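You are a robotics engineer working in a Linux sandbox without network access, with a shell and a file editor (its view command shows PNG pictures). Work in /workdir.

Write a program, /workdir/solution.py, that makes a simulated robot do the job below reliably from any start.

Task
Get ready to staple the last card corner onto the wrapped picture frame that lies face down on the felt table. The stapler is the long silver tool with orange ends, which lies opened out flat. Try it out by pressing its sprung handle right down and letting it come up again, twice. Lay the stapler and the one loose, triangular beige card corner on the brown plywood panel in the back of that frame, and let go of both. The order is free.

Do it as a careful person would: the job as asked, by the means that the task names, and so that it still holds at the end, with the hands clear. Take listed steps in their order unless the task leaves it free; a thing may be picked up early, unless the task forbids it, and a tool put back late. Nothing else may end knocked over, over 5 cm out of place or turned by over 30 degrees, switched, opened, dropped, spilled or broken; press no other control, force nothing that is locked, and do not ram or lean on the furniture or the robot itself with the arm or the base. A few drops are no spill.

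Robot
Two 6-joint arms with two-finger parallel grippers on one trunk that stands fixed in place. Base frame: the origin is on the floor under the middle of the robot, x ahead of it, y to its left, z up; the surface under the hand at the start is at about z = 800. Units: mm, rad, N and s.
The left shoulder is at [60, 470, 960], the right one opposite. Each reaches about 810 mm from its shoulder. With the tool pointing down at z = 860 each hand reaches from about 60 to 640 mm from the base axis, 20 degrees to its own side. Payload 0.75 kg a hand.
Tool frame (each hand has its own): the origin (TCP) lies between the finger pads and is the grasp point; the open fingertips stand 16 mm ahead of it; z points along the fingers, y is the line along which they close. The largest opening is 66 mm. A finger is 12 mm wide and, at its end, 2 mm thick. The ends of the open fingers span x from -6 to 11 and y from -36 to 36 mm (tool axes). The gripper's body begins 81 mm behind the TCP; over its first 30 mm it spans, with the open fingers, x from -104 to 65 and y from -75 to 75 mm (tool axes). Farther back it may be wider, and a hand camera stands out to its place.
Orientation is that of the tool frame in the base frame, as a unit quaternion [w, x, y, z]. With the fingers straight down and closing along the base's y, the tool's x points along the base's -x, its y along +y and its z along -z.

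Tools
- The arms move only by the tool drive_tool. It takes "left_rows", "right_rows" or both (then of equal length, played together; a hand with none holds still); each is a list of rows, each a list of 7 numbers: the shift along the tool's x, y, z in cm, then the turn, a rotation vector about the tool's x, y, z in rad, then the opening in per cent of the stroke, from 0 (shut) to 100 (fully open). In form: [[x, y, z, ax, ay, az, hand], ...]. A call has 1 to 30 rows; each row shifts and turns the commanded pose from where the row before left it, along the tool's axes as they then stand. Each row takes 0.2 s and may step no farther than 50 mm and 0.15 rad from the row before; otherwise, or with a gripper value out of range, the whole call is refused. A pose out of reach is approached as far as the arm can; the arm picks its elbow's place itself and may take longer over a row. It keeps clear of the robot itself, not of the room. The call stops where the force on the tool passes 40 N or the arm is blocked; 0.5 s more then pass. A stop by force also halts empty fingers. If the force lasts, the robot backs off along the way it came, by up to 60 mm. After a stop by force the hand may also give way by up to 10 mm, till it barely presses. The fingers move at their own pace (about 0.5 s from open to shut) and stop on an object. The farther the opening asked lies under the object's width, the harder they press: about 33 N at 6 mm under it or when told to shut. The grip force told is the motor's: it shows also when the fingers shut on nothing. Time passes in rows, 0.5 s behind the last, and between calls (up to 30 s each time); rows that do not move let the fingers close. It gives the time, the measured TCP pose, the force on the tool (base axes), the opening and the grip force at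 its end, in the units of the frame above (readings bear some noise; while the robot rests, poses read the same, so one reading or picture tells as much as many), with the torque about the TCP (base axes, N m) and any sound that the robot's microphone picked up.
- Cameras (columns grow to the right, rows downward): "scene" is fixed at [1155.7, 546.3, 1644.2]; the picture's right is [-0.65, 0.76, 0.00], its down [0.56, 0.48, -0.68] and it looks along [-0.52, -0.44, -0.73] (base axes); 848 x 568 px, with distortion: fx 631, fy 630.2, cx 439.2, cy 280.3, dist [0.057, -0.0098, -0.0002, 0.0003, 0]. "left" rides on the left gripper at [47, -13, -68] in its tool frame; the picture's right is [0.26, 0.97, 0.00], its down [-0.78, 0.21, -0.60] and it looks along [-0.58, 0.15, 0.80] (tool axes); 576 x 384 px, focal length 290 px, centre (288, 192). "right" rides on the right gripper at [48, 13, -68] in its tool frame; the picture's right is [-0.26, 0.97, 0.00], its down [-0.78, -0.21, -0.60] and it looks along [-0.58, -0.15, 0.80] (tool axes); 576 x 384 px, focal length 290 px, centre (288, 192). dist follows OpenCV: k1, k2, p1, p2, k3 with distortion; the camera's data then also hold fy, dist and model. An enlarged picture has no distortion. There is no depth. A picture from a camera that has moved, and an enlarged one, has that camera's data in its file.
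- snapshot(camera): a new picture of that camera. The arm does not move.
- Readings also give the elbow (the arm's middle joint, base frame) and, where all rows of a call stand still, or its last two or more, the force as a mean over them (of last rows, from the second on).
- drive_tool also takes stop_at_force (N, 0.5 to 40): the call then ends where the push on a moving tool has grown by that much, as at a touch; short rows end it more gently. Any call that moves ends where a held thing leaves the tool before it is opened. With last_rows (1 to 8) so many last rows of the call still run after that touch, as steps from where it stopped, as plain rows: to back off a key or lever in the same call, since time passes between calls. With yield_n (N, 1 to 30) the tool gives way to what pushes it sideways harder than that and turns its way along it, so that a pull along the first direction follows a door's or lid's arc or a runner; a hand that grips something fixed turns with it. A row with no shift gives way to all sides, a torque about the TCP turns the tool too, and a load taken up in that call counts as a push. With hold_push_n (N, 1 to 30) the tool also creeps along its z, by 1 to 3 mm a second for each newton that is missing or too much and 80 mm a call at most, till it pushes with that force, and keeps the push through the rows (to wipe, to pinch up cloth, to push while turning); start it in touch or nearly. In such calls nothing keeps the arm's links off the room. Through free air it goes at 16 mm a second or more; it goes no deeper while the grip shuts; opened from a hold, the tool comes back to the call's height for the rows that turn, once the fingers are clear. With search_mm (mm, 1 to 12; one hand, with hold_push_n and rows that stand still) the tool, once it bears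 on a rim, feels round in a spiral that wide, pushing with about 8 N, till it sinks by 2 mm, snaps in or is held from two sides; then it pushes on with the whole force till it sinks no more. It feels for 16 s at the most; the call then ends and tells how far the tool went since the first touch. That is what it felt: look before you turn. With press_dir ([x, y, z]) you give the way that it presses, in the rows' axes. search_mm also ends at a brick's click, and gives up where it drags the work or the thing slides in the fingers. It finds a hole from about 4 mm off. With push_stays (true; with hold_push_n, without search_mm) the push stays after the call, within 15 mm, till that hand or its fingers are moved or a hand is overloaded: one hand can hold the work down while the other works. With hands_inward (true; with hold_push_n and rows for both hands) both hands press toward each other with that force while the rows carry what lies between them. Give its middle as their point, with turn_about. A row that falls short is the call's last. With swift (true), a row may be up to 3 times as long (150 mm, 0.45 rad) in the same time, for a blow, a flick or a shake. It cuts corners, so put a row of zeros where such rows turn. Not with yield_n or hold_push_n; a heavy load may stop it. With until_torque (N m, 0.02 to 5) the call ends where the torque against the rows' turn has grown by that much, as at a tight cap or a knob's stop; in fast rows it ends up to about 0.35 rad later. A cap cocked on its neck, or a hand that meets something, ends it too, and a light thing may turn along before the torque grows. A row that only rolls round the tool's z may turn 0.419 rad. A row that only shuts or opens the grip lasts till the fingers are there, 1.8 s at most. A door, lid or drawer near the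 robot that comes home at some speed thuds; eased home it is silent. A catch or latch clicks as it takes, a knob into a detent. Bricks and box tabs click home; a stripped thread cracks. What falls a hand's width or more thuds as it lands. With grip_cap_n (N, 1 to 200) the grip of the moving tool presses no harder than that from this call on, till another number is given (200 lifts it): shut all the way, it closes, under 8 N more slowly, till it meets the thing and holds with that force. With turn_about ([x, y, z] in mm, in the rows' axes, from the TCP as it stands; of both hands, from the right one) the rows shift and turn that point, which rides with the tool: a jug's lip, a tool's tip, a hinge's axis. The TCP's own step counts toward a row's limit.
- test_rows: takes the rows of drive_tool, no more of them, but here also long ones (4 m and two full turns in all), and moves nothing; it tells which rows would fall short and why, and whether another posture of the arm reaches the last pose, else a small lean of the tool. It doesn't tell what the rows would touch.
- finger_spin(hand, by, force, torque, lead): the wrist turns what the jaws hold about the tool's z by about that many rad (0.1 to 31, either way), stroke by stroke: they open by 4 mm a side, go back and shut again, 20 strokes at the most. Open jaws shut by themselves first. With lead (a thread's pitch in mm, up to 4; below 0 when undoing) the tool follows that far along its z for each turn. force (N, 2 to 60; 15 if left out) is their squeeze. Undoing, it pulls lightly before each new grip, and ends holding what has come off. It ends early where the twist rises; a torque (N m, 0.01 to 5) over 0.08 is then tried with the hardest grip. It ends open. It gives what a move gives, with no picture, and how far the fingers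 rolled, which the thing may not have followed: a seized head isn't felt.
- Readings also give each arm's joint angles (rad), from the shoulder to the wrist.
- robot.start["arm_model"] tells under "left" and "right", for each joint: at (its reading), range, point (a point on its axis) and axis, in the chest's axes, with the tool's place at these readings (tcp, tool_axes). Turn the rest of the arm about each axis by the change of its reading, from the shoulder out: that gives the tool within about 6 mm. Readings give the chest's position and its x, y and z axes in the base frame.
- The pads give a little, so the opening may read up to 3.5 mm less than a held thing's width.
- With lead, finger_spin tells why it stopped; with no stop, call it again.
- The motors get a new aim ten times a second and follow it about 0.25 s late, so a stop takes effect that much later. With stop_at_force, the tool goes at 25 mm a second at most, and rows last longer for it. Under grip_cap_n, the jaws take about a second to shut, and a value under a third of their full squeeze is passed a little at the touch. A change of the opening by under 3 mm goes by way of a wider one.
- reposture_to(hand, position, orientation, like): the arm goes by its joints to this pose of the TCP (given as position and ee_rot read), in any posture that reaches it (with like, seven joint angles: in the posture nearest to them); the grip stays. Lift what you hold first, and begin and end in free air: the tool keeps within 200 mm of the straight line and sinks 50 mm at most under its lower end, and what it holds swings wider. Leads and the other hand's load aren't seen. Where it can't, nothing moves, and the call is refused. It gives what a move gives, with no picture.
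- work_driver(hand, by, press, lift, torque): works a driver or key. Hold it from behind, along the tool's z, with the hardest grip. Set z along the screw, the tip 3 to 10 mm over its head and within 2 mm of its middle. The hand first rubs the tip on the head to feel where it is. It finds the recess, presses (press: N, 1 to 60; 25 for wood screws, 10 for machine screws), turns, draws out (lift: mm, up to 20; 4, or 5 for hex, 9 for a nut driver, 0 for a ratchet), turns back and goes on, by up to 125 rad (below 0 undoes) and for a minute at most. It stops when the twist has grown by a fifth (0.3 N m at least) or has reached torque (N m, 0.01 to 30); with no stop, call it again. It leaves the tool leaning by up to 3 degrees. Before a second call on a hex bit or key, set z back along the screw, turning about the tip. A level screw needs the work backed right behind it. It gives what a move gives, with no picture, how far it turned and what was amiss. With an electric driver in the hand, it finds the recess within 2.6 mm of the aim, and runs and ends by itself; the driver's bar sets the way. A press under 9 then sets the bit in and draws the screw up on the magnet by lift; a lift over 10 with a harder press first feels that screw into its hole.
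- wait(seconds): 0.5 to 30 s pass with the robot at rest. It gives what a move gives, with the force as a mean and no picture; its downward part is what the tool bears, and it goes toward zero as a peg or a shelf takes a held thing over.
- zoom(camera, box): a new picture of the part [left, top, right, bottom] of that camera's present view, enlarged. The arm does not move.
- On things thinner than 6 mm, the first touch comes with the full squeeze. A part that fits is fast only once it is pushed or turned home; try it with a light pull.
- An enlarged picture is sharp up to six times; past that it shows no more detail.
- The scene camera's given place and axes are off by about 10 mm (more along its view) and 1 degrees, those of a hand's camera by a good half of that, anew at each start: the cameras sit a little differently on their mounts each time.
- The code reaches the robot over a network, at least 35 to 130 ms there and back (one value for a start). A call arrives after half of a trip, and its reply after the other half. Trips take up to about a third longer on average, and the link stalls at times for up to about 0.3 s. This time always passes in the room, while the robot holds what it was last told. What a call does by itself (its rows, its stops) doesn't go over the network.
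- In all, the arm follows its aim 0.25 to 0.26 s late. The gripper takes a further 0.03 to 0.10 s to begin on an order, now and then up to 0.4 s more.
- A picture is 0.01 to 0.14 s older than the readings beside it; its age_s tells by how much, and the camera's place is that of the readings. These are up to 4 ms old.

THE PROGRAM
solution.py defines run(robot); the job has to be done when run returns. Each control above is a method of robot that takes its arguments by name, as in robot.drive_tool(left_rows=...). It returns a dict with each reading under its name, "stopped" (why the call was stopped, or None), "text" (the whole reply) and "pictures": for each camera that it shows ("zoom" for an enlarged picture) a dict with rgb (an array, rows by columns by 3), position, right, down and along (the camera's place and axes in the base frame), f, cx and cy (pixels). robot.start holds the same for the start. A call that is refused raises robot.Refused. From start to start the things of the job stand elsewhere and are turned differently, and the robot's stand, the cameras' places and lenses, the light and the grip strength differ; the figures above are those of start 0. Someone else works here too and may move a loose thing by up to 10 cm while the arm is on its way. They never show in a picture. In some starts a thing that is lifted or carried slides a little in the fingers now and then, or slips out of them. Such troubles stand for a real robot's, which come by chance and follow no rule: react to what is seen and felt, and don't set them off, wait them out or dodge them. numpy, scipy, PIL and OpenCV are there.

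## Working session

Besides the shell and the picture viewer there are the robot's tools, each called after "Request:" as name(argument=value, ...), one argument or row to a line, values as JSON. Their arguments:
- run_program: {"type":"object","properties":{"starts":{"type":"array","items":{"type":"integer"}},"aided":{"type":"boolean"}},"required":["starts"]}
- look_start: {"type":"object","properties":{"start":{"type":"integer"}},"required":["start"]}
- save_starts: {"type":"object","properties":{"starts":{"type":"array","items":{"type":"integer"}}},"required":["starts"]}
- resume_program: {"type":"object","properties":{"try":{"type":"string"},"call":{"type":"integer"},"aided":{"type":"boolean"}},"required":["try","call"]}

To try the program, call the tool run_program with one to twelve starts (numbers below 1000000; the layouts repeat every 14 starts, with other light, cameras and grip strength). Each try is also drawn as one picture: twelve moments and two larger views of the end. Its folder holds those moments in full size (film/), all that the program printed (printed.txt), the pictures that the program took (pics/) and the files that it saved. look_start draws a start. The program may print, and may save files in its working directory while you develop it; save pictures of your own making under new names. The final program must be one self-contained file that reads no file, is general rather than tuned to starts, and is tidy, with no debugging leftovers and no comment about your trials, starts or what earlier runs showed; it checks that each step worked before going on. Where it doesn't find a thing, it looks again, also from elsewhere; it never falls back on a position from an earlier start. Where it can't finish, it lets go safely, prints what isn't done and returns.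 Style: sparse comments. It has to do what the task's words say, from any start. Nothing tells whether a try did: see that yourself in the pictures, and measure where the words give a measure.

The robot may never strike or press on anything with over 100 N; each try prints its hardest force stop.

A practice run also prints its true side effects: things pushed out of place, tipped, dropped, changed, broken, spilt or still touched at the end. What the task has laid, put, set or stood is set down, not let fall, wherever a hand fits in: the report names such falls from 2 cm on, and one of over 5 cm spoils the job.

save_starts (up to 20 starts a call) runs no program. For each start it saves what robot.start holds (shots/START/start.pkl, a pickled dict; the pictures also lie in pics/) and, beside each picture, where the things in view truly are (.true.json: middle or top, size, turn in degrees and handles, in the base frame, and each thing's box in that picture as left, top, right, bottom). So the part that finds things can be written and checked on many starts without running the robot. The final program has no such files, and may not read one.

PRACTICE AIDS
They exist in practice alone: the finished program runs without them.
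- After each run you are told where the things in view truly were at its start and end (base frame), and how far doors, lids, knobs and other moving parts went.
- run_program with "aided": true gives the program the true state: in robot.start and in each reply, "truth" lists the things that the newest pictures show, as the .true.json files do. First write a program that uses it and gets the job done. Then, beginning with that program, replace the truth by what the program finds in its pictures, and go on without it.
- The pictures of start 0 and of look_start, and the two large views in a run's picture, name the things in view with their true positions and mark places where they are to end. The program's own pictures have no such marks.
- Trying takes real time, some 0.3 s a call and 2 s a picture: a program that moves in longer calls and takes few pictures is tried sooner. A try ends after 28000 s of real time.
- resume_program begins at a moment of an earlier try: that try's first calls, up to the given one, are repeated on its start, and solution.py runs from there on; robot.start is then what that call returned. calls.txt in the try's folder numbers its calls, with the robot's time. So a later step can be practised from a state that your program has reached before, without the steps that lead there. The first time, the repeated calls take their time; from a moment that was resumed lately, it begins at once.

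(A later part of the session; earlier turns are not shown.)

```bash
cd /workdir && cat dev/p6_*.py
```

```text
# ---------------------------------------------------------------- the job

class Job:
    CLEAR_Z = TABLE_Z + 100
    MOST_STEPS = 20

    def __init__(self, robot):
        self.robot = robot
        self.left, self.right = Arm(robot, "left"), Arm(robot, "right")
        self.stapler = Thing("stapler", [STAPLER_UPRIGHT, *STAPLER_ON_SIDE], guess_stapler, 0.38, 200)
        self.card = Thing("card corner", [CARD_FLAT, CARD_ON_EDGE], guess_card, 0.58, 6)
        self.panel, self.clutter, self.scene, self.scene_error = None, None, None, np.zeros(3)
        self.parked, self.holder, self.presses = set(), None, 0

    # ------------------------------------------------------------ getting about

    def rise(self, arm):
        if arm.pose.origin[2] < self.CLEAR_Z - 10:
            arm.move(arm.pose.at_height(self.CLEAR_Z))

    def travel(self, arm, goal):
        """Take an empty hand to a pose in free air, with the other arm out of the way."""
        self.park(self.right if arm is self.left else self.left)
        self.parked.discard(arm)
        self.rise(arm)
        arm.opening = Arm.STROKE
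        upright = arm.within_reach(Pose(arm.pose.origin, tool_axes(heading_of(arm.pose.axes), 0)))
        arm.move(*([] if can_carry(arm, arm.pose, goal) else [upright]), goal, pace=40)

    def park(self, arm):
        if arm not in self.parked:
            self.rise(arm)
            arm.reposture(Pose(arm.shoulder + [250, 0, 40], tool_axes(0, 0)))
            self.parked.add(arm)

    # ------------------------------------------------------------ looking

    def overview(self):
        for arm in (self.right, self.left):
            self.park(arm)
        self.scene = self.scene_view(self.robot.snapshot(camera="scene")["pictures"]["scene"])
        return self.scene

    def scene_view(self, picture):
        view = View(picture)
        view.pose = view.pose.shifted(-self.scene_error)
        return view

    def enlarged(self, point, span):
        middle, half = self.scene.project(point), span / 2 * self.scene.scale_at(point) * np.array([1, 2 / 3])
        middle = np.clip(middle, half, self.scene.size - half)
        box = [float(v) for v in (*(middle - half), *(middle + half))]
        return self.scene_view(self.robot.zoom(camera="scene", box=box)["pictures"]["zoom"])

    def panel_in(self, view, guess):
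        colours = Colours(view)
        turns = [guess @ lying(0, 0, 0, angle * DEG) for angle in (-6, -3, 0, 3, 6)]
        _, pose, shift = match(view, colours.plywood, colours.tape, [PANEL], turns, 60, detail=60)
        pose = pose.shifted(view.pose.axes[:, :2] @ shift / view.scale_at(pose.origin))
        pose, quality, seen = fit(view, [(PANEL, colours.untaped)], pose, (25, 25, 20, 4, 4, 6), (20, 12, 6, 3, 3))
        dev("panel", quality, seen, pose.origin, pose.yaw / DEG)  #DEV
        return pose if quality > 0.85 and seen > 0.6 else None

    def calibrate(self, arm, panel):
        """Set the hand camera right by the fingertips and the panel; gives the panel as this arm finds it."""
        heading = arm.outward(panel.origin)
        heading += np.clip(wrap(2 * (panel.yaw - 12 * DEG - heading)) / 2, -20 * DEG, 20 * DEG)
        remoteness = max(np.linalg.norm((panel.origin - arm.shoulder)[:2]) - 880, 0)
        for back, height, aside, least_quality in ((275, 165, 7, 0.84), (250, 190, 25, 0.82),
                                                   (300, 150, -12, 0.78), (260, 200, 7, 0.7)):
            height += remoteness / 2
            pose = Pose(panel.origin - back * ahead(heading) + height * UP, tool_axes(heading, 5 * DEG))
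            for _ in range(4):
                origin = arm.within_reach(pose).origin
                slant = np.arctan2(np.linalg.norm((panel.origin - origin)[:2]) - 150, height)
                facing = bearing(panel.origin - origin) - arm.side * aside * DEG
                pose = Pose(origin, tool_axes(facing, slant - 30 * DEG))
            self.travel(arm, pose)
            if not arm.calibrated:
                arm.calibrate(least_quality)
            seen = arm.calibrated and self.panel_in(arm.view(), panel)
            if seen:
                return arm.true_up(seen, panel.yaw)
        raise Trouble(f"the {arm.name} hand's camera does not show the panel")

    def find_panel(self):
        view = self.overview()
        colours = Colours(view)
        value, pose = guess_panel(view, colours)
        pose = fit(view, [(PANEL, colours.untaped)], pose, (15, 15, 3, 1, 1, 4), (8, 5, 3, 3))[0]
        dev("scene panel", value, pose.origin, pose.yaw / DEG)  #DEV
        if value < 0.3:
            raise Trouble("the plywood panel is not in sight")
        self.panel = self.calibrate(self.left, lying(*pose.origin[:2], PANEL_Z, pose.yaw))
        self.scene_error = (pose.origin - self.panel.origin) * [1, 1, 0]
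        dev("panel found", self.panel.origin, self.panel.yaw / DEG, self.left.offsets / DEG)  #DEV

    def surroundings(self, thing):
        other = self.card if thing is self.stapler else self.stapler
        return [self.panel.apply(FRAME)] + ([other.solid] if other.pose else [])

    def recognise(self, thing, view, expected=(), allowance=0.0):
        """Take the thing's pose from a picture, if it shows there. Once handled, it may have tipped over."""
        colours, supports = Colours(view), self.surroundings(thing)
        best = (thing.rating - allowance, None, None)
        for form in thing.forms if thing.trail else [thing.form]:
            guesses = list(expected if form is thing.form else []) + thing.guess(view, colours, form, supports)
            for guess in distinct(guesses, 8):
                rating, pose = refine(view, colours, form, guess, supports)
                dev("recognise", thing.name, rating, thing.forms.index(form), pose.origin.round(), round(pose.yaw / DEG))  #DEV
                if not self.is_fixed(thing, form, pose):
                    best = max(best, (rating - 0.05 * (form is not thing.forms[0]), form, pose), key=first)
            if best[0] > thing.rating + 0.12:
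                break
        keep("look", view, self, thing)  #DEV
        if best[1]:
            _, thing.form, thing.pose = best
        return bool(best[1])

    def is_fixed(self, thing, form, pose):
        """Whether this is one of the card corners that are stapled to the frame already."""
        from_corner = np.abs(self.panel.local(pose.apply(form.middle))) - FRAME.max(0) + 14
        return thing is self.card and np.linalg.norm(from_corner[:2]) < 30

    def sightings(self, thing):
        """Set the thing's pose to where it may lie: where it was last, then by one camera after another."""
        yield thing.pose is not None
        view = self.overview()
        guesses = thing.guess(view, Colours(view), thing.form, self.surroundings(thing))
        for guess in thing.trail[2::4] + guesses:
            if not self.is_fixed(thing, thing.form, guess):
                yield self.recognise(thing, self.enlarged(guess.origin, 330), [guess, *thing.trail])
        for arm, angle, radius in ((self.left, -45, 380), (self.left, -15, 480), (self.left, -55, 500),
                                   (self.left, 0, 300), (self.right, 35, 400)):
            station = arm.shoulder + radius * ahead(angle * DEG)
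            self.travel(arm, Pose([*station[:2], TABLE_Z + 230], tool_axes(angle * DEG, 5 * DEG)))
            yield self.recognise(thing, arm.view(), thing.trail, 0.04)

    def inspect(self, arm, thing, heading):
        """Look closely at where the thing should be, and take its pose from that if it is seen."""
        for _ in range(3):
            vantage, expected = arm.vantage(thing.solid, heading), thing.middle
            if not vantage:
                return False
            if not arm.offsets.any():
                self.calibrate(arm, self.panel)
            self.travel(arm, vantage)
            if not self.recognise(thing, arm.view(), [thing.pose, *thing.trail]):
                return False
            dev("inspect", arm.name, thing.name, thing.pose.origin, thing.pose.yaw / DEG, np.arccos(min(1, thing.pose.axes[2, 2])) / DEG)  #DEV
            if np.linalg.norm(thing.middle - expected) < 25:
                return True
        return False

    def locate(self, thing):
        """Find the thing; gives the arm whose camera has it in view."""
        for _ in filter(None, self.sightings(thing)):
            left, right = (np.linalg.norm((thing.middle - arm.shoulder)[:2]) for arm in (self.left, self.right))
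            arm = self.left if left < max(720, right) else self.right
            if self.inspect(arm, thing, arm.outward(thing.middle)):
                truly(self, thing)  #DEV
                thing.trail = []
                return arm
        thing.pose = None
        raise Trouble(f"the {thing.name} is nowhere to be seen")

    def confirm(self, arm, thing, doubt):
        """From close by, make sure that the thing still lies there, and mend its pose by about doubt mm."""
        view = arm.view()
        parts = thing.form.coloured(Colours(view))
        value, pose = search(view, parts, thing.pose, 6 + doubt, doubt, 3)
        pose, quality, _ = fit(view, parts, pose, (4, 4, 0.5 + doubt / 4, 0.7, 0.7, 2), (12, 6, 3, 3))
        dev("confirm", thing.name, value, quality, pose.apply(thing.form.middle) - thing.middle); keep("confirm", view, self, thing, arm)  #DEV
        if (2 * value + quality) / 3 < thing.rating - 0.15:
            raise Trouble(f"the {thing.name} is not where it was")
        thing.pose = pose.turned(rot_z(pose.yaw - thing.pose.yaw) @ thing.pose.axes @ pose.axes.T,
                                 pose.apply(parts[0][0].mean(0)))

    def seen_in_hand(self, arm, thing, grasp):
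        """The grasp as the hand's camera now shows it, or None."""
        view, tool, fits = arm.view(), arm.pose, []
        parts = thing.form.coloured(Colours(view))
        for angle in (0, -9, 9, -18, 18):
            guess = (tool @ grasp.inverse()).turned(turn(tool.axes[:, 1] * angle * DEG), tool.origin)
            pose, quality, _ = fit(view, parts, guess, (4, 3, 4, 2, 3, 2), (24, 12, 6, 3, 3))
            fits.append((quality - abs(angle) / 100, pose))
        quality, pose = max(fits, key=first)
        dev("in hand", quality, np.arccos(pose.axes[2, 2]) / DEG, arm.width); keep("held", view, self, thing, arm, grasp=grasp)  #DEV
        return pose.inverse() @ tool if quality > 0.2 else None

    # ------------------------------------------------------------ handling

    def stroke(self, arm):
        """Press the cap under the fingertips until more force sinks it no farther, and come up again."""
        start, aim = arm.reading, arm.aim
        top = self.stapler.pose.apply(CAP_TOP)[2]
        gap, depths = arm.pose.apply(FINGERTIP)[2] - top, []

        def push(*stages):
            arm.drive([arm.bearing_down(start, aim, gap + sink, force) for sink, force in stages])

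        push((-3, 0), (0, 0), (2, 2), (4, 5), (6, 8))
        for force in (11, 14, 17, 20):
            push(*[(8, force)] * 3)
            depths.append(top - arm.pose.apply(FINGERTIP)[2])
            bottomed = len(depths) > 1 and depths[-1] - depths[-2] < 0.7 and depths[-1] > 4.5
            if bottomed or depths[-1] > 15:
                break
        dev("stroke", gap, np.array(depths), arm.force, self.stapler.pose.local(arm.pose.apply(FINGERTIP)) - CAP_TOP)  #DEV
        push((7, 8), (6, 3))
        arm.shift(start.origin - arm.reading.origin, free=False, pace=5, like=aim)
        if not bottomed or depths[-1] > 15:
            raise Trouble("the stapler's handle did not go right down")

    def try_stapler(self, arm, axes):
        stapler = self.stapler

        def over_cap(height):
            return stapler.pose.apply(CAP_TOP) + height * UP - axes @ FINGERTIP

        arm.opening = 5
        arm.move(Pose(over_cap(28) - 8 * ahead(heading_of(axes)), axes))
        self.confirm(arm, stapler, 3)
        arm.nudge(over_cap(9), 3)
        self.confirm(arm, stapler, 0)
        while self.presses < 2:
            arm.nudge(over_cap(9), 1.8)
            self.stroke(arm)
            self.presses += 1
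            self.confirm(arm, stapler, 0)

    def holds(self, arm, thing):
        return -6 < arm.width - thing.form.width < 5

    def pick(self, arm, thing, grasp):
        """Close the fingers on the thing; gives the grasp that came of it."""
        arm.opening = thing.opening
        arm.move(before(thing.pose @ grasp))
        self.confirm(arm, thing, 9)
        tool, thing.trail = thing.pose @ grasp, [thing.pose]
        arm.go(tool.shifted(28 * UP), pace=12, tolerance=2.5)
        arm.move(tool, pace=10)
        dev("down", arm.pose.origin - tool.origin, arm.force)  #DEV
        if np.linalg.norm(tool.origin - arm.pose.origin) > 2.5:
            arm.shift(np.clip(tool.origin - arm.pose.origin, -6, 6))
        if np.linalg.norm(tool.origin - arm.pose.origin) > 7:
            raise Trouble(f"the fingers did not get down beside the {thing.name}")
        self.holder = arm
        arm.grip(0, grip_cap_n=thing.squeeze)
        dev("gripped", thing.name, arm.width, arm.pose.origin - tool.origin)  #DEV
        if not self.holds(arm, thing):
            self.let_go(arm)
            raise Trouble(f"the fingers missed the {thing.name}")
        return Pose([*grasp.origin[:2], thing.pose.local(arm.pose.origin)[2]], thing.pose.axes.T @ arm.pose.axes)

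    def carry(self, arm, thing, grasp, route):
        """Carry the thing along the route; short of the frame, see whether it has sagged in the fingers."""
        foot, frame = grasp.local(thing.form.foot), self.panel.apply(FRAME)
        seen = self.seen_in_hand(arm, thing, grasp)
        arm.move(arm.pose.at_height(max(route[0].origin[2], arm.pose.origin[2] + 15)), pace=10)
        truly(self, thing, f"lifted {arm.width}")  #DEV
        approach = list(itertools.takewhile(lambda pose: clearance(pose.apply(foot) * [1, 1, 0], frame) > 30, route))
        sabotage(self, arm, thing, route)  #DEV
        if approach:
            arm.trace(approach)
        if len(approach) < len(route) and self.holds(arm, thing):
            now = seen and self.seen_in_hand(arm, thing, seen)
            lowest = [arm.pose.apply(g.local(thing.form.foot))[:, 2].min() for g in ((seen, now) if now else [grasp])]
            raised = np.clip(lowest[0] - lowest[-1], 0, 20) * UP
            arm.nudge(arm.pose.at_height(route[len(approach)].origin[2]).origin + raised, 4)
            truly(self, thing, f"crossing {raised[2]:.0f}")  #DEV
            arm.trace([pose.shifted(raised) for pose in route[len(approach):]])
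        if not self.holds(arm, thing):
            raise Trouble(f"the {thing.name} slipped out of the fingers")
        arm.nudge(route[-1].at_height(arm.pose.origin[2]).origin, 3)
        truly(self, thing, f"carried {arm.width}")  #DEV

    def set_down(self, arm):
        """Lower the hand until something bears what it holds, and let go.

        A hand that sticks well above the table or the frame is pushed harder before that is believed."""
        over_frame = clearance(arm.pose.origin[None] * [1, 1, 0], self.panel.apply(FRAME)) < 0
        low, stalls = (PANEL_Z if over_frame else TABLE_Z) + GRIP_HEIGHT + 13, 0
        for _ in range(16):
            height = arm.pose.origin[2]
            try:
                arm.shift(-(9 + 7 * stalls * (height > low)) * UP, free=False, pace=4)
                stalls = stalls + 1 if height - arm.pose.origin[2] < 4.5 else 0
            except Trouble:
                stalls += height < low
                if height > low:
                    self.draw_back(arm)
            dev("lower", arm.pose.origin[2], low, height - arm.pose.origin[2], arm.force)  #DEV
            if stalls >= (2 if height < low else 4) or arm.width < 5:
                break
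        self.let_go(arm)

    def draw_back(self, arm):
        """Bend the arm a little: at full stretch its joints' friction reads as a great force."""
        with contextlib.suppress(self.robot.Refused):
            arm.reposture(arm.aim.shifted(-8 * ahead(arm.outward(arm.aim.origin)) - 8 * UP), like=arm.posture)

    def let_go(self, arm):
        arm.grip(min(arm.width + 14, Arm.STROKE))
        self.holder = None
        arm.move(arm.pose.shifted(35 * UP), pace=10)

    def transfer(self, arm, thing, grasp, place, route):
        dev("transfer", arm.name, thing.name, grasp.origin, np.arccos(-grasp.axes[2, 2]) / DEG, "to", place.origin, place.yaw / DEG, len(route))  #DEV
        actual = self.pick(arm, thing, grasp)
        route = [arm.within_reach(pose @ grasp.inverse() @ actual) for pose in route]
        try:
            self.carry(arm, thing, actual, route)
            arm.move((place @ actual).shifted(4 * UP), pace=8)
        finally:
            reached = np.argmin([np.abs((pose.inverse() @ arm.pose).apply(100 * np.eye(3)) - 100 * np.eye(3)).max()
                                 for pose in route])
            passed = [pose @ actual.inverse() for pose in route[reached::-1][:9]]
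            thing.trail = [thing.form.settled(pose, self.surroundings(thing)) for pose in passed]
            thing.pose = thing.trail[0 if self.holds(arm, thing) else len(passed) // 2]
        self.set_down(arm)
        thing.trail = thing.trail[:1]
        truly(self, thing, "put")  #DEV

    # ------------------------------------------------------------ the order of work

    def lies_on_panel(self, thing):
        over_edge = np.abs(self.panel.local(thing.pose.apply(thing.form.foot))[:, :2]) - PANEL_HALF
        dev("over edge", over_edge.max())  #DEV
        return over_edge.max() < 8 and is_level(thing.pose) and thing.pose.origin[2] < PANEL_Z + 15

    def plan(self, thing, clutter):
        """The next move of this thing, onto the panel if that can be: (arm, grasp, place)."""
        obstacles = self.surroundings(thing)
        neighbours = obstacles[1:]
        if thing is self.card and not self.stapler.laid:
            grasp = grasp_at(STAPLER_UPRIGHT.holds[0], LONG_LEAN)
            reserved = panel_place(self.left, STAPLER_UPRIGHT, grasp, self.panel, [])[1]
            neighbours += [reserved.apply(STAPLER_UPRIGHT.solid)] if reserved else []
        if thing is self.card or self.presses >= 2:
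            plan = delivery(self.left, thing, self.panel, obstacles, neighbours)
            if plan:
                return (self.left, *plan)
        for arm in (self.left, self.right) if thing.setbacks > 2 else (self.left,):
            plan = staging(arm, self.left, thing, obstacles, clutter)
            if plan:
                return (arm, *plan)
        thing.setbacks += 1
        raise Trouble(f"the {thing.name} cannot be taken as things lie")

    def advance(self, thing):
        """Look at the thing and do the next step with it."""
        seen_by = self.locate(thing)
        if thing is self.stapler and self.presses < 2:
            axes = pressing(seen_by, thing.pose)
            if axes is not None and thing.form is STAPLER_UPRIGHT and is_level(thing.pose):
                return self.try_stapler(seen_by, axes)
        elif self.lies_on_panel(thing):
            thing.laid = True
            return
        arm, grasp, place = self.plan(thing, self.clutter)
        route = carrying(arm, thing, grasp, place, self.surroundings(thing), self.clutter)
        heading, planned = heading_of((thing.pose @ grasp).axes), thing.solid
        if arm is not seen_by or abs(wrap(heading - heading_of(arm.pose.axes))) > 25 * DEG:
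            self.inspect(arm, thing, heading)
        if np.abs(thing.solid - planned).max() > 20:
            raise Trouble(f"the {thing.name} is not where it was")
        self.transfer(arm, thing, grasp, place, route)

    def survey(self):
        """Find the panel, the two things and what else lies on the table."""
        if not self.panel:
            self.find_panel()
        for thing in (self.card, self.stapler):
            any(self.sightings(thing))
        self.clutter = Clutter(self.scene, [thing.solid for thing in (self.card, self.stapler) if thing.pose])

    def empty_hand(self):
        if self.holder and self.holder.width > 5:
            self.set_down(self.holder)
        elif self.holder:
            self.let_go(self.holder)

    def last_look(self):
        """With the hands clear, see that both things still lie on the panel; in doubt, look closely."""
        self.overview()
        view = self.enlarged((self.stapler.middle + self.card.middle) / 2, 330)
        for thing in (self.stapler, self.card):
            was = thing.pose
            if not self.recognise(thing, view, [was]) or np.linalg.norm(thing.pose.origin - was.origin) > 15:
                dev("TROUBLE last look", thing.name, thing.pose.origin - was.origin)  #DEV
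                thing.pose, thing.trail, thing.laid = was, [was], False
                self.advance(thing)
        return self.stapler.laid and self.card.laid

    def step(self):
        """Do what comes next; tells whether all is done."""
        self.empty_hand()
        if not self.clutter:
            self.survey()
        waiting = [thing for thing in (self.stapler, self.card) if not thing.laid]
        if not waiting:
            return self.last_look()
        thing = min(waiting, key=lambda t: t.setbacks // 2)
        thing.setbacks += 1
        self.advance(thing)
        thing.setbacks = 0
        return False

    def work(self):
        for _ in range(self.MOST_STEPS):
            try:
                if self.step():
                    return
            except (Trouble, self.robot.Refused) as trouble:
                dev("TROUBLE", trouble); truly(self, self.stapler); truly(self, self.card)  #DEV
                print(f"Looking again, since {trouble}.")

    def finish(self):
        """Leave both hands empty and clear of the table, and tell what is not done."""
        for action in (self.empty_hand, lambda: self.park(self.left), lambda: self.park(self.right)):
            try:
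                action()
            except (Trouble, self.robot.Refused) as trouble:
                print(f"While clearing the hands: {trouble}.")
        if self.presses < 2:
            print(f"Not done: the stapler's handle was pressed {self.presses} of 2 times.")
        for thing in (self.stapler, self.card):
            if not thing.laid:
                print(f"Not done: the {thing.name} was not seen lying on the panel.")


def run(robot):
    job = Job(robot)
    try:
        job.work()
    finally:
        job.finish()
```

View /workdir/runs/020_start107/film.png

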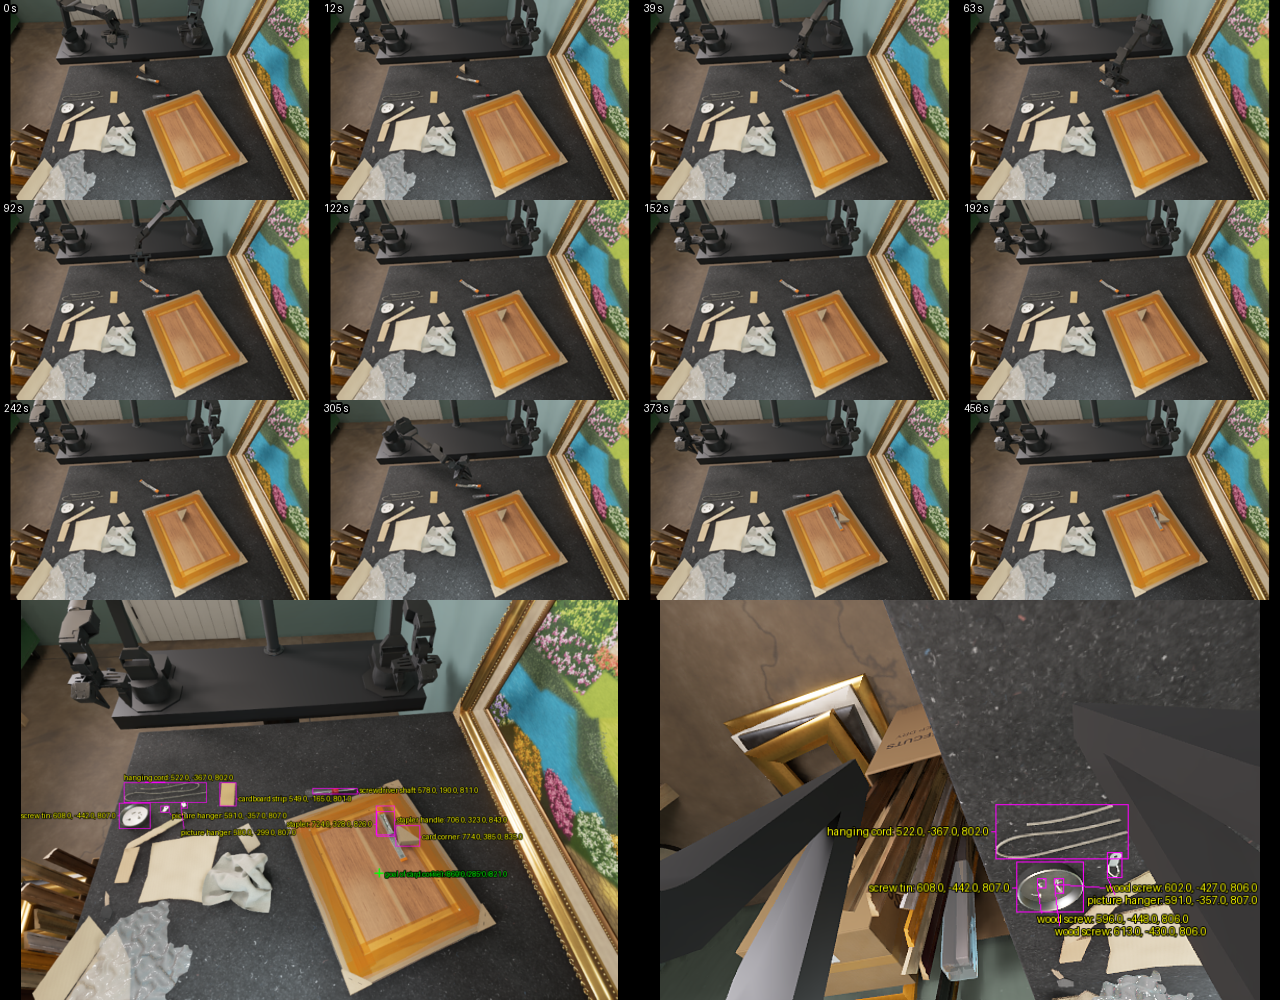

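```bash
cd /workdir && cat dev/p0_*.py dev/p1_*.py dev/p4_*.py
```

```text
"""Try the stapler twice, then lay it and the loose card corner on the frame's plywood panel."""
import contextlib
import itertools
from operator import itemgetter

import cv2
import numpy as np
from scipy.spatial.transform import Rotation

TABLE_Z = 800.0
UP = np.array([0.0, 0.0, 1.0])
DEG = np.pi / 180
first = itemgetter(0)


class Trouble(Exception):
    """A step did not work out; the job is taken up again from a fresh look."""


# ---------------------------------------------------------------- geometry

def turn(vector):
    return Rotation.from_rotvec(vector).as_matrix()


def turn_vector(matrix):
    return Rotation.from_matrix(matrix).as_rotvec()


def rot_y(angle):
    c, s = np.cos(angle), np.sin(angle)
    return np.array([[c, 0, s], [0, 1, 0], [-s, 0, c]])


def rot_z(angle):
    c, s = np.cos(angle), np.sin(angle)
    return np.array([[c, -s, 0], [s, c, 0], [0, 0, 1]])


def wrap(angle):
    return (angle + np.pi) % (2 * np.pi) - np.pi


def bearing(vector):
    return np.arctan2(vector[1], vector[0])


def ahead(heading):
    return np.array([np.cos(heading), np.sin(heading), 0.0])


def tool_axes(heading, lean):
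    """Fingers down, their tips swung toward the heading by lean; they close across it."""
    return rot_z(heading) @ rot_y(np.pi - lean)


def heading_of(axes):
    return wrap(bearing(axes[:, 1]) - np.pi / 2)


class Pose:
    def __init__(self, origin, axes):
        self.origin, self.axes = np.array(origin, float), np.array(axes, float)

    def __matmul__(self, other):
        return Pose(self.apply(other.origin), self.axes @ other.axes)

    def apply(self, points):
        return np.asarray(points, float) @ self.axes.T + self.origin

    def local(self, points):
        return (np.asarray(points, float) - self.origin) @ self.axes

    def inverse(self):
        return Pose(-self.origin @ self.axes, self.axes.T)

    def shifted(self, shift):
        return Pose(self.origin + shift, self.axes)

    def turned(self, matrix, about):
        return Pose(about + matrix @ (self.origin - about), matrix @ self.axes)

    def at_height(self, z):
        return Pose([*self.origin[:2], z], self.axes)

    @property
    def yaw(self):
        return bearing(self.axes[:, 0])


def lying(x, y, z, yaw):
    return Pose([x, y, z], rot_z(yaw))


class View:
    """A picture with its camera."""

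    def __init__(self, picture):
        self.rgb = np.asarray(picture["rgb"], np.float32)
        axes = np.column_stack([picture["right"], picture["down"], picture["along"]])
        self.pose = Pose(picture["position"], Rotation.from_matrix(axes).as_matrix())
        self.focal = np.array([picture["f"], picture.get("fy", picture["f"])], float)
        self.centre = np.array([picture["cx"], picture["cy"]], float) - 0.5
        self.k1, self.k2 = picture["dist"][:2] if picture.get("dist") is not None else (0, 0)
        self.size = np.array(self.rgb.shape[1::-1])
        log = np.log(cv2.GaussianBlur(self.rgb, (0, 0), 0.8) + 8)
        self.light, self.tint = log.mean(-1), log[..., :2] - log[..., 1:]
        self.tones = [1.7 * self.light, 3 * self.tint[..., 0], 2 * self.tint[..., 1]]
        self.hidden = np.zeros(self.rgb.shape[:2], np.uint8)

    def project(self, points):
        local = self.pose.local(points)
        flat = np.clip(local[..., :2] / np.maximum(local[..., 2:], 1.0), -8, 8)
        r2 = np.minimum((flat ** 2).sum(-1, keepdims=True), 1.5)
        return flat * (1 + self.k1 * r2 + self.k2 * r2 ** 2) * self.focal + self.centre

    def on_level(self, pixels, z):
        bent = flat = (np.asarray(pixels, float) - self.centre) / self.focal
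        for _ in range(4):
            r2 = (flat ** 2).sum(-1, keepdims=True)
            flat = bent / (1 + self.k1 * r2 + self.k2 * r2 ** 2)
        rays = np.concatenate([flat, np.ones_like(flat[..., :1])], -1) @ self.pose.axes.T
        return self.pose.origin + rays * (z - self.pose.origin[2]) / np.minimum(rays[..., 2:], -1e-3)

    def sees(self, pixels):
        return ((pixels >= 2) & (pixels <= self.size - 3)).all(-1) & (sample(self.hidden, pixels) == 0)

    def scale_at(self, points):
        """Pixels to a millimetre."""
        return self.focal[0] / np.maximum(self.pose.local(points)[..., 2], 20.0)


def sample(image, pixels):
    grid = np.asarray(pixels, np.float32).reshape(-1, pixels.shape[-2], 2)
    values = cv2.remap(image, grid, None, cv2.INTER_LINEAR, borderMode=cv2.BORDER_REPLICATE)
    return values.reshape(pixels.shape[:-1])


# ---------------------------------------------------------------- shapes (convex parts, mm)

def box(centre, size, radius=0.0, slope=0.0):
    octant = np.array([v for v in itertools.product(range(4), repeat=3) if sum(v) == 3], float)
    octant = octant / np.linalg.norm(octant, axis=1, keepdims=True) if radius else np.zeros((1, 3))
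    corner = np.array(size) / 2 - radius + octant * radius
    points = np.vstack([corner * signs for signs in itertools.product((-1, 1), repeat=3)])
    return points @ rot_y(-slope).T + centre


# Stapler: origin on the table under the hinge, x toward the handle's orange cap.
CAP = box([73, 0, 24.5], [24, 21.5, 7.4], 2.9, 8 * DEG)
TOE = box([-90, 0, 2.2], [9, 21.4, 4.5], 1.4)
BASE = box([-45, 0, 2], [81, 20, 4])
HANDLE = np.vstack([box([-4, 0, 7], [0, 18, 14]), box([61, 0, 12], [0, 18, 24])])
CAP_TOP = np.array([72.0, 0.0, 28.3])

# Card corner: origin on the table under the open side's middle, x along that side, y to the apex.
CARD = np.array([[x, y, z] for z in (0, 27.1)
                 for x, y in ((0, 41), (38, 3), (35, 0), (-35, 0), (-38, 3))], float)

# Panel, as far as the tape leaves it bare: origin in its middle, x along its long side.
PANEL_HALF = np.array([163.0, 117.0])
PANEL = box([0, 0, 0], [*(2 * PANEL_HALF), 0])
PANEL_Z = TABLE_Z + 21
FRAME = box([0, 0, -8.5], [500, 400, 25])

FINGERTIP = np.array([3.5, 0.0, 16.0])


def finger_parts(opening, length):
    """The fingers' last stretch, in the tool frame."""
    tip = np.array([[-1.4, 0, 16], [8.4, 0, 16], [8.4, 1.9, 16]])
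    slope = np.array([[-0.365, 0.1, -1], [0.203, 0.1, -1], [0.203, 0.425, -1]])
    finger = np.vstack([tip, tip + slope * length]) + [0, opening / 2, 0]
    return [finger, finger * [1, -1, 1]]


def hand_points(opening):
    """Points on the fingers, the camera and the gripper's body, in the tool frame."""
    fingers = [part for length in (12, 24, 36, 48, 60) for part in finger_parts(opening, length)]
    body = [[x, y, z] for x in (-104, 65) for y in range(-75, 76, 25) for z in (-81, -111)]
    return np.vstack([*fingers, box([47, 0, -68], [20, 46, 20]), body])


def rim(solid, count=40):
    """Points round the foot of a solid."""
    hull = cv2.convexHull(solid[:, :2].astype(np.float32))[:, 0]
    loop = np.vstack([hull, hull[:1]])
    along = np.r_[0, np.cumsum(np.linalg.norm(np.diff(loop, axis=0), axis=1))]
    places = np.r_[along, np.linspace(0, along[-1], count)]
    x, y = (np.interp(places, along, coordinate) for coordinate in loop.T)
    return np.column_stack([x, y, np.full(len(places), solid[:, 2].min())])


def clearance(points, solid):
    """The least room that the points leave beside or above a convex solid."""
    hull = cv2.convexHull(solid[:, :2].astype(np.float32))[:, 0]
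    sides = np.roll(hull, -1, 0) - hull
    normals = sides[:, ::-1] * [1, -1] / (np.linalg.norm(sides, axis=1, keepdims=True) + 1e-9)
    beside = (points[..., :2] @ normals.T - (hull * normals).sum(1)).max(-1)
    return np.maximum(beside, points[..., 2] - solid[:, 2].max()).min(-1)


class Form:
    """One way for a thing to lie: its parts with their materials, and its holds (x, y, heading) of some width."""

    def __init__(self, parts, holds, width):
        self.parts, self.holds, self.width = parts, holds, width
        self.solid = np.vstack([solid for solid, _ in parts])
        self.middle = (self.solid.min(0) + self.solid.max(0)) / 2
        self.foot = rim(self.solid)

    def coloured(self, colours):
        return [(solid, getattr(colours, material)) for solid, material in self.parts]

    def settled(self, pose, supports, margin=0):
        """The pose in which it comes to rest there: on the table, on a support or leaning on one."""
        level = lying(*pose.origin[:2], 0, pose.yaw)
        ground = np.full(len(self.foot), TABLE_Z)
        for solid in supports:
            borne = clearance(level.apply(self.foot)[:, None], solid) < margin
            ground = np.maximum(ground, borne * solid[:, 2].max())
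        slopes = np.linspace(-0.5, 0.5, 101)
        heights = (ground - slopes[:, None] * self.foot[:, 0]).max(1)
        lowest = (heights + slopes * self.holds[-1][0]).argmin()
        return level @ Pose(heights[lowest] * UP, rot_y(-np.arctan(slopes[lowest])))


def tipped(parts, rotation):
    """The parts, turned and set on the ground again."""
    pose = Pose(-min((solid @ rotation[2]).min() for solid, _ in parts) * UP, rotation)
    return [(pose.apply(solid), material) for solid, material in parts]


def either_way(*places):
    return [(*place, heading) for place in places for heading in (np.pi, 0)]


STAPLER = [(CAP, "orange"), (TOE, "orange"), (BASE, "steel"), (HANDLE, "steel")]
STAPLER_UPRIGHT = Form(STAPLER, either_way((35, 0), (45, 0), (25, 0)) + [(10, 0, 0)], 15)
STAPLER_ON_SIDE = [Form(tipped(STAPLER, turn([side * 90 * DEG, 0, 0])), either_way((12, -8 * side)), 15)
                   for side in (-1, 1)]
CARD_FLAT = Form([(CARD, "beige"), (CARD[5:], "beige")], either_way((0, 20.5)), 41)
CARD_ON_EDGE = Form(tipped([(CARD, "beige")], turn([-90 * DEG, 0, 0]) @ rot_z(45 * DEG)), either_way((-12, 13.5)), 27)


# ---------------------------------------------------------------- arms

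def finger_mask(view, tool, opening):
    fingers = [view.project(tool.apply(part)) for part in finger_parts(opening, 62)]
    return grown(silhouette(fingers, view.hidden.shape), 4)


class Arm:
    """One arm. Its poses are true tool poses, as far as the hand camera has told them."""

    STROKE = 66.0
    LEAST_BEND = 0.46                                 # of the elbow
    MAIN_STIFFNESS = np.array([60.0, 230.0, 200.0])   # N m / rad: pan, shoulder, elbow
    WRIST_STIFFNESS = np.array([10.4, 37.0])          # forearm roll, wrist bend
    # How far the aim has to lead each main joint when it turns back (first row) or forth.
    LEAD = np.array([[-1.5, -48.0, -9.0], [2.0, -7.0, 1.0]]) / 1000
    LEAD_SPREAD = np.array([[3.0, 30.0, 7.0], [3.0, 14.0, 7.0]]) / 1000

    def __init__(self, robot, name):
        self.robot, self.name, self.side = robot, name, 1 if name == "left" else -1
        model = robot.start["arm_model"][name]
        joints = np.array([*np.array(model["point"])[[1, 3, 5]], model["tcp"]])
        self.shoulder = joints[0] + robot.start["chest position"]
        self.upper, self.fore, self.hand = np.linalg.norm(np.diff(joints, axis=0), axis=1)
        self.reach = self.upper + self.fore - 18
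        self.offsets = np.zeros(6)
        self.lead = self.LEAD.copy()
        self.read(robot.start)
        self.aim, self.opening = self.reading, self.STROKE
        self.lens = View(robot.start["pictures"][name])
        self.mount = self.reading.inverse() @ self.lens.pose
        self.calibrated, self.always_dark = False, 1.0

    def read(self, reply):
        w, x, y, z = reply[f"{self.name}_ee_rot"]
        self.reading = Pose(reply[f"{self.name}_position"], Rotation.from_quat([x, y, z, w]).as_matrix())
        self.force = np.array(reply[f"{self.name}_ft_force"])  #DEV
        self.posture = [float(angle) for angle in reply[f"{self.name}_joint angles"]]
        self.width = reply[f"{self.name}_grip_width"]
        self.reply = reply  #DEV

    def twists(self, pose):
        """How each of the six joints shifts and turns the tool."""
        angles, hand_axes = self.split(pose)
        forearm = self.forearm(angles)
        across, hinge = forearm.axes[:, 1], forearm.axes @ ahead(bearing(hand_axes[:, 2]) + np.pi / 2)
        axes = np.array([UP, across, across, forearm.axes[:, 2], hinge, pose.axes[:, 2]])
        points = np.array([self.shoulder] * 2 + [forearm.apply([0, 0, -self.fore])] + [forearm.origin] * 3)
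        return np.hstack([np.cross(axes, pose.origin - points), axes]).T

    def offset(self, pose, offsets):
        shift, rotation = (self.twists(pose) @ offsets).reshape(2, 3)
        return Pose(pose.origin + shift, turn(rotation) @ pose.axes)

    @property
    def pose(self):
        return self.offset(self.reading, self.offsets)

    def as_read(self, pose):
        return self.offset(pose, -self.offsets)

    def wrist(self, pose):
        return pose.apply([0, 0, -self.hand]) - self.shoulder

    def forearm(self, angles):
        pan, lift, bend = angles
        axes = rot_z(pan) @ rot_y(lift + bend)
        return Pose(self.shoulder + rot_z(pan) @ rot_y(lift) @ UP * self.upper + axes @ UP * self.fore, axes)

    def split(self, pose):
        """The three main joint angles, and the tool's axes as seen from the forearm."""
        wrist = self.wrist(pose)
        bend = np.arccos(np.clip((wrist @ wrist - self.upper ** 2 - self.fore ** 2)
                                 / (2 * self.upper * self.fore), -1, 0.98))
        lift = (np.arctan2(np.hypot(*wrist[:2]), wrist[2])
                - np.arctan2(self.fore * np.sin(bend), self.upper + self.fore * np.cos(bend)))
        angles = np.array([bearing(wrist), lift, bend])
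        return angles, self.forearm(angles).axes.T @ pose.axes

    def join(self, angles, hand_axes):
        return self.forearm(angles) @ Pose(hand_axes @ UP * self.hand, hand_axes)

    def wrist_angles(self, pose):
        axes = self.split(self.as_read(pose))[1]
        return np.array([bearing(axes[:, 2]), np.arccos(axes[2, 2]), np.arctan2(axes[2, 1], -axes[2, 0])])

    def within_reach(self, pose):
        wrist = self.wrist(self.as_read(pose))
        excess = np.hypot(*wrist[:2]) - np.sqrt(self.reach ** 2 - min(wrist[2] ** 2, 500 ** 2))
        return pose.shifted(-max(excess, 0) * ahead(bearing(wrist)))

    def can_take(self, pose, spare=0):
        roll, bend, spin = self.wrist_angles(pose)
        return (np.linalg.norm(self.wrist(self.as_read(pose))) <= self.reach - spare + 0.1
                and abs(roll) < 2.3 and 0.1 < bend < 2.1 and abs(spin) < 2.9)

    def outward(self, point):
        return bearing(point - self.shoulder)

    def drive(self, aims, **options):
        rows, last = [], self.aim
        for aim in aims:
            shift, rotation = last.local(aim.origin), turn_vector(last.axes.T @ aim.axes)
            count = int(max(np.linalg.norm(shift) / 48, np.linalg.norm(rotation) / 0.145)) + 1
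            for i in range(count):
                row = [*(turn(-rotation * i / count) @ shift / count / 10), *(rotation / count)]
                rows.append([*map(float, row), float(100 * self.opening / self.STROKE)])
            last = aim
        self.aim = last
        for i in range(0, len(rows), 30):
            reply = self.robot.drive_tool(**{f"{self.name}_rows": rows[i:i + 30]}, **options)
            self.read(reply)
            if extra(reply): dev("text", extra(reply))  #DEV
            if reply["stopped"]:
                self.aim = self.reading
                with contextlib.suppress(self.robot.Refused):
                    self.anchor()
                raise Trouble(f"the {self.name} arm was stopped: {reply['stopped']}")

    def load(self, angles):
        """Friction grows with the arm's own weight on the shoulder."""
        return np.array([1.0, (np.hypot(*(self.forearm(angles).origin - self.shoulder)[:2]) + 30) / 540, 1.0])

    def follow(self, states, free=True):
        """Drive through joint states, leading each joint by its friction, and ease off at the end."""
        start = before = self.split(self.reading)[0]
        slack, friction = self.lead.mean(0), (self.lead[1] - self.lead[0]) / 2
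        aims, sense = [], np.zeros(3)
        for angles, hand_axes in states:
            moving = np.abs(angles - before) > 0.0015
            sense, before = np.where(moving, np.sign(angles - before), sense), np.where(moving, angles, before)
            pushed = angles + (slack + friction * sense) * self.load(angles)
            aims.append(self.join(pushed, hand_axes))
        self.drive(aims + aims[-1:] * 3 + [self.join(angles + slack * self.load(angles), hand_axes)])
        reached = self.split(self.reading)[0]
        for joint in np.flatnonzero(sense * free):
            stuck = abs(angles - reached)[joint] > max(0.004, abs(reached - start)[joint])
            self.lead[int(sense[joint] > 0), joint] += (1.0 if stuck else 0.4) * (angles - reached)[joint]
        self.lead = np.clip(self.lead, self.LEAD - self.LEAD_SPREAD, self.LEAD + self.LEAD_SPREAD)
        dev("follow", sense, 1000 * (angles - reached), self.reading.origin - self.join(angles, hand_axes).origin)  #DEV

    def path(self, start, goal, pace=30):
        def swing(pose):
            return self.outward(pose.origin) + wrap(heading_of(pose.axes) - self.outward(pose.origin))

        spin = swing(goal) - swing(start)
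        rest = turn_vector((rot_z(spin) @ start.axes).T @ goal.axes)
        shift = goal.origin - start.origin
        count = int(max(np.linalg.norm(shift), 270 * np.hypot(spin, np.linalg.norm(rest))) / pace) + 1
        shares = [*(np.arange(0.5, count) / count), 1.0]
        return [self.within_reach(Pose(start.origin + s * shift, rot_z(s * spin) @ start.axes @ turn(s * rest)))
                for s in shares]

    def route(self, start, goals, pace=30):
        poses = [start]
        for goal in goals:
            poses += self.path(poses[-1], goal, pace)
        return poses[1:]

    def trace(self, poses):
        self.follow([self.split(self.as_read(pose)) for pose in poses])

    def move(self, *goals, pace=30):
        self.trace(self.route(self.pose, goals, pace))

    def shift(self, offset, free=True, pace=8, like=None):
        """Move the TCP a short way with the main joints alone, so that the wrist stays put."""
        angles, hand_axes = self.split(self.reading)[0], self.split(like or self.aim)[1]
        jacobian = self.twists(self.reading)[:3, :3]
        step = jacobian.T @ np.linalg.solve(jacobian @ jacobian.T + 100 * np.eye(3), offset)
        if angles[2] + step[2] < min(self.LEAST_BEND, angles[2]):
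            step = np.linalg.solve(jacobian, offset * UP)
        count = int(np.linalg.norm(offset) / pace) + 1
        self.follow([(angles + step * (i + 1) / count, hand_axes) for i in range(count)], free)

    def nudge(self, point, tolerance=1.5):
        for _ in range(4):
            if np.linalg.norm(point - self.pose.origin) > tolerance:
                self.shift(point - self.pose.origin)

    def go(self, goal, pace=30, tolerance=1.5):
        self.move(goal, pace=pace)
        self.nudge(self.within_reach(goal).origin, tolerance)

    def bearing_down(self, start, aim, depth, force):
        """The aim that sinks the fingertips from a start and has them push straight down with a force."""
        angles, hand_axes = self.split(start)
        forearm, tip, push = self.forearm(angles), start.apply(FINGERTIP), -force * UP / 1000
        down = np.linalg.solve(self.twists(start)[:3, :3], -UP)
        lead = np.where(down > 0, self.lead[1], self.lead[0]) * self.load(angles) * [0, 1, 1]
        torques = [0.0] + [np.cross(tip - joint, push) @ forearm.axes[:, 1]
                           for joint in (self.shoulder, forearm.apply([0, 0, -self.fore]))]
        moment = forearm.axes.T @ np.cross(tip - forearm.origin, push)
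        hinge = np.cross(UP, hand_axes[:, 2]) / np.linalg.norm(hand_axes[:2, 2])
        roll, bend = np.array([moment[2], moment @ hinge]) / self.WRIST_STIFFNESS
        return self.join(angles + down * depth + lead + torques / self.MAIN_STIFFNESS,
                         rot_z(roll) @ turn(hinge * bend) @ self.split(aim)[1])

    def grip(self, opening, **options):
        self.opening = opening
        self.drive([self.aim] * 2, **options)

    def reposture(self, aim, **options):
        x, y, z, w = Rotation.from_matrix(aim.axes).as_quat()
        reply = self.robot.reposture_to(hand=self.name, position=aim.origin.tolist(),
                                        orientation=[float(v) for v in (w, x, y, z)], **options)
        self.read(reply)
        self.aim = self.reading if reply["stopped"] else aim

    def anchor(self):
        """Give the arm a known aim where it stands, since a stop leaves the aim uncertain."""
        angles, hand_axes = self.split(self.reading)
        was = self.reading.origin  #DEV
        self.reposture(self.join(angles + self.lead.mean(0) * self.load(angles), hand_axes), like=self.posture)
        dev("anchor", self.reading.origin - was, extra(self.reply))  #DEV

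    def view(self):
        view = View(self.robot.snapshot(camera=self.name)["pictures"][self.name])
        view.pose = self.pose @ self.mount
        if self.calibrated:
            view.hidden = finger_mask(view, self.pose, self.width)
        return view

    def vantage(self, points, heading):
        """A pose from which the open hand's camera sees these points steeply and past the fingers."""
        lens = self.lens
        lens.pose = self.mount
        free = np.pad(1 - finger_mask(lens, Pose(np.zeros(3), np.eye(3)), self.STROKE)[1:-1, 1:-1], 1)
        room = cv2.distanceTransform(free, cv2.DIST_L2, 3)
        middle, options = (points.min(0) + points.max(0)) / 2, []
        for back, side, height, lean in itertools.product(range(0, 211, 30), range(-50, 51, 25),
                                                          (90, 130, 180), (-15, 0, 15)):
            pose = Pose(middle + rot_z(heading) @ [-back, side, height], tool_axes(heading, lean * DEG))
            if self.can_take(pose, 3):
                spare = sample(room, lens.project(pose.local(points))).min() / lens.scale_at(pose.local(middle))
                if spare > 3:
                    options.append((min(spare, 22) - (back + abs(side) + height) / 20 - abs(lean) / 4, pose))
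        return max(options, key=first)[1] if options else None

    def calibrate(self, least_quality):
        """Find how the camera sits on the hand from the open fingertips, which are dark in every picture."""
        view = self.view()
        dark = self.always_dark = np.minimum(self.always_dark, Colours(view).dark)
        fingers = finger_parts(self.width, 30)
        poses = [self.pose.shifted(depth * view.pose.axes[:, 2]) for depth in range(-24, 25, 4)]
        _, tool, shift = match(view, dark, 1 - dark, fingers, poses, 60, detail=120, ring=4)
        tool = tool.shifted(view.pose.axes[:, :2] @ shift / view.scale_at(tool.origin))
        tool, quality, _ = fit(view, [(finger, dark) for finger in fingers], tool, (6, 6, 6, 0.5, 0.5, 0.5),
                               (30, 20, 12, 6, 3, 3), keep=lambda points: points[:, 2] > -13)
        dev("calib", round(quality, 2), self.pose.local(tool.origin))  #DEV
        if quality > least_quality:
            self.mount, self.calibrated = tool.inverse() @ view.pose, True

    def true_up(self, seen, yaw):
        """Take the joint offsets by which a thing just seen lies level at this yaw; gives its pose then.

        Of all such offsets these shift a hand that points down at the table least."""
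        relative = self.pose.inverse() @ seen
        error = turn_vector(rot_z(yaw) @ relative.axes.T @ self.reading.axes.T)
        usual = [self.twists(Pose(self.shoulder + [x, 0, -100], tool_axes(0, 0)))[:3] / 2 for x in (350, 550)]
        sizes = np.diag(1 / DEG / np.array([0.5, 0.5, 0.5, 2.5, 2.5, 2.5]))
        self.offsets = np.linalg.lstsq(np.vstack([1000 * self.twists(self.reading)[3:], *usual, sizes]),
                                       np.r_[1000 * error, np.zeros(12)], rcond=None)[0]
        return lying(*self.pose.apply(relative.origin), yaw)
```

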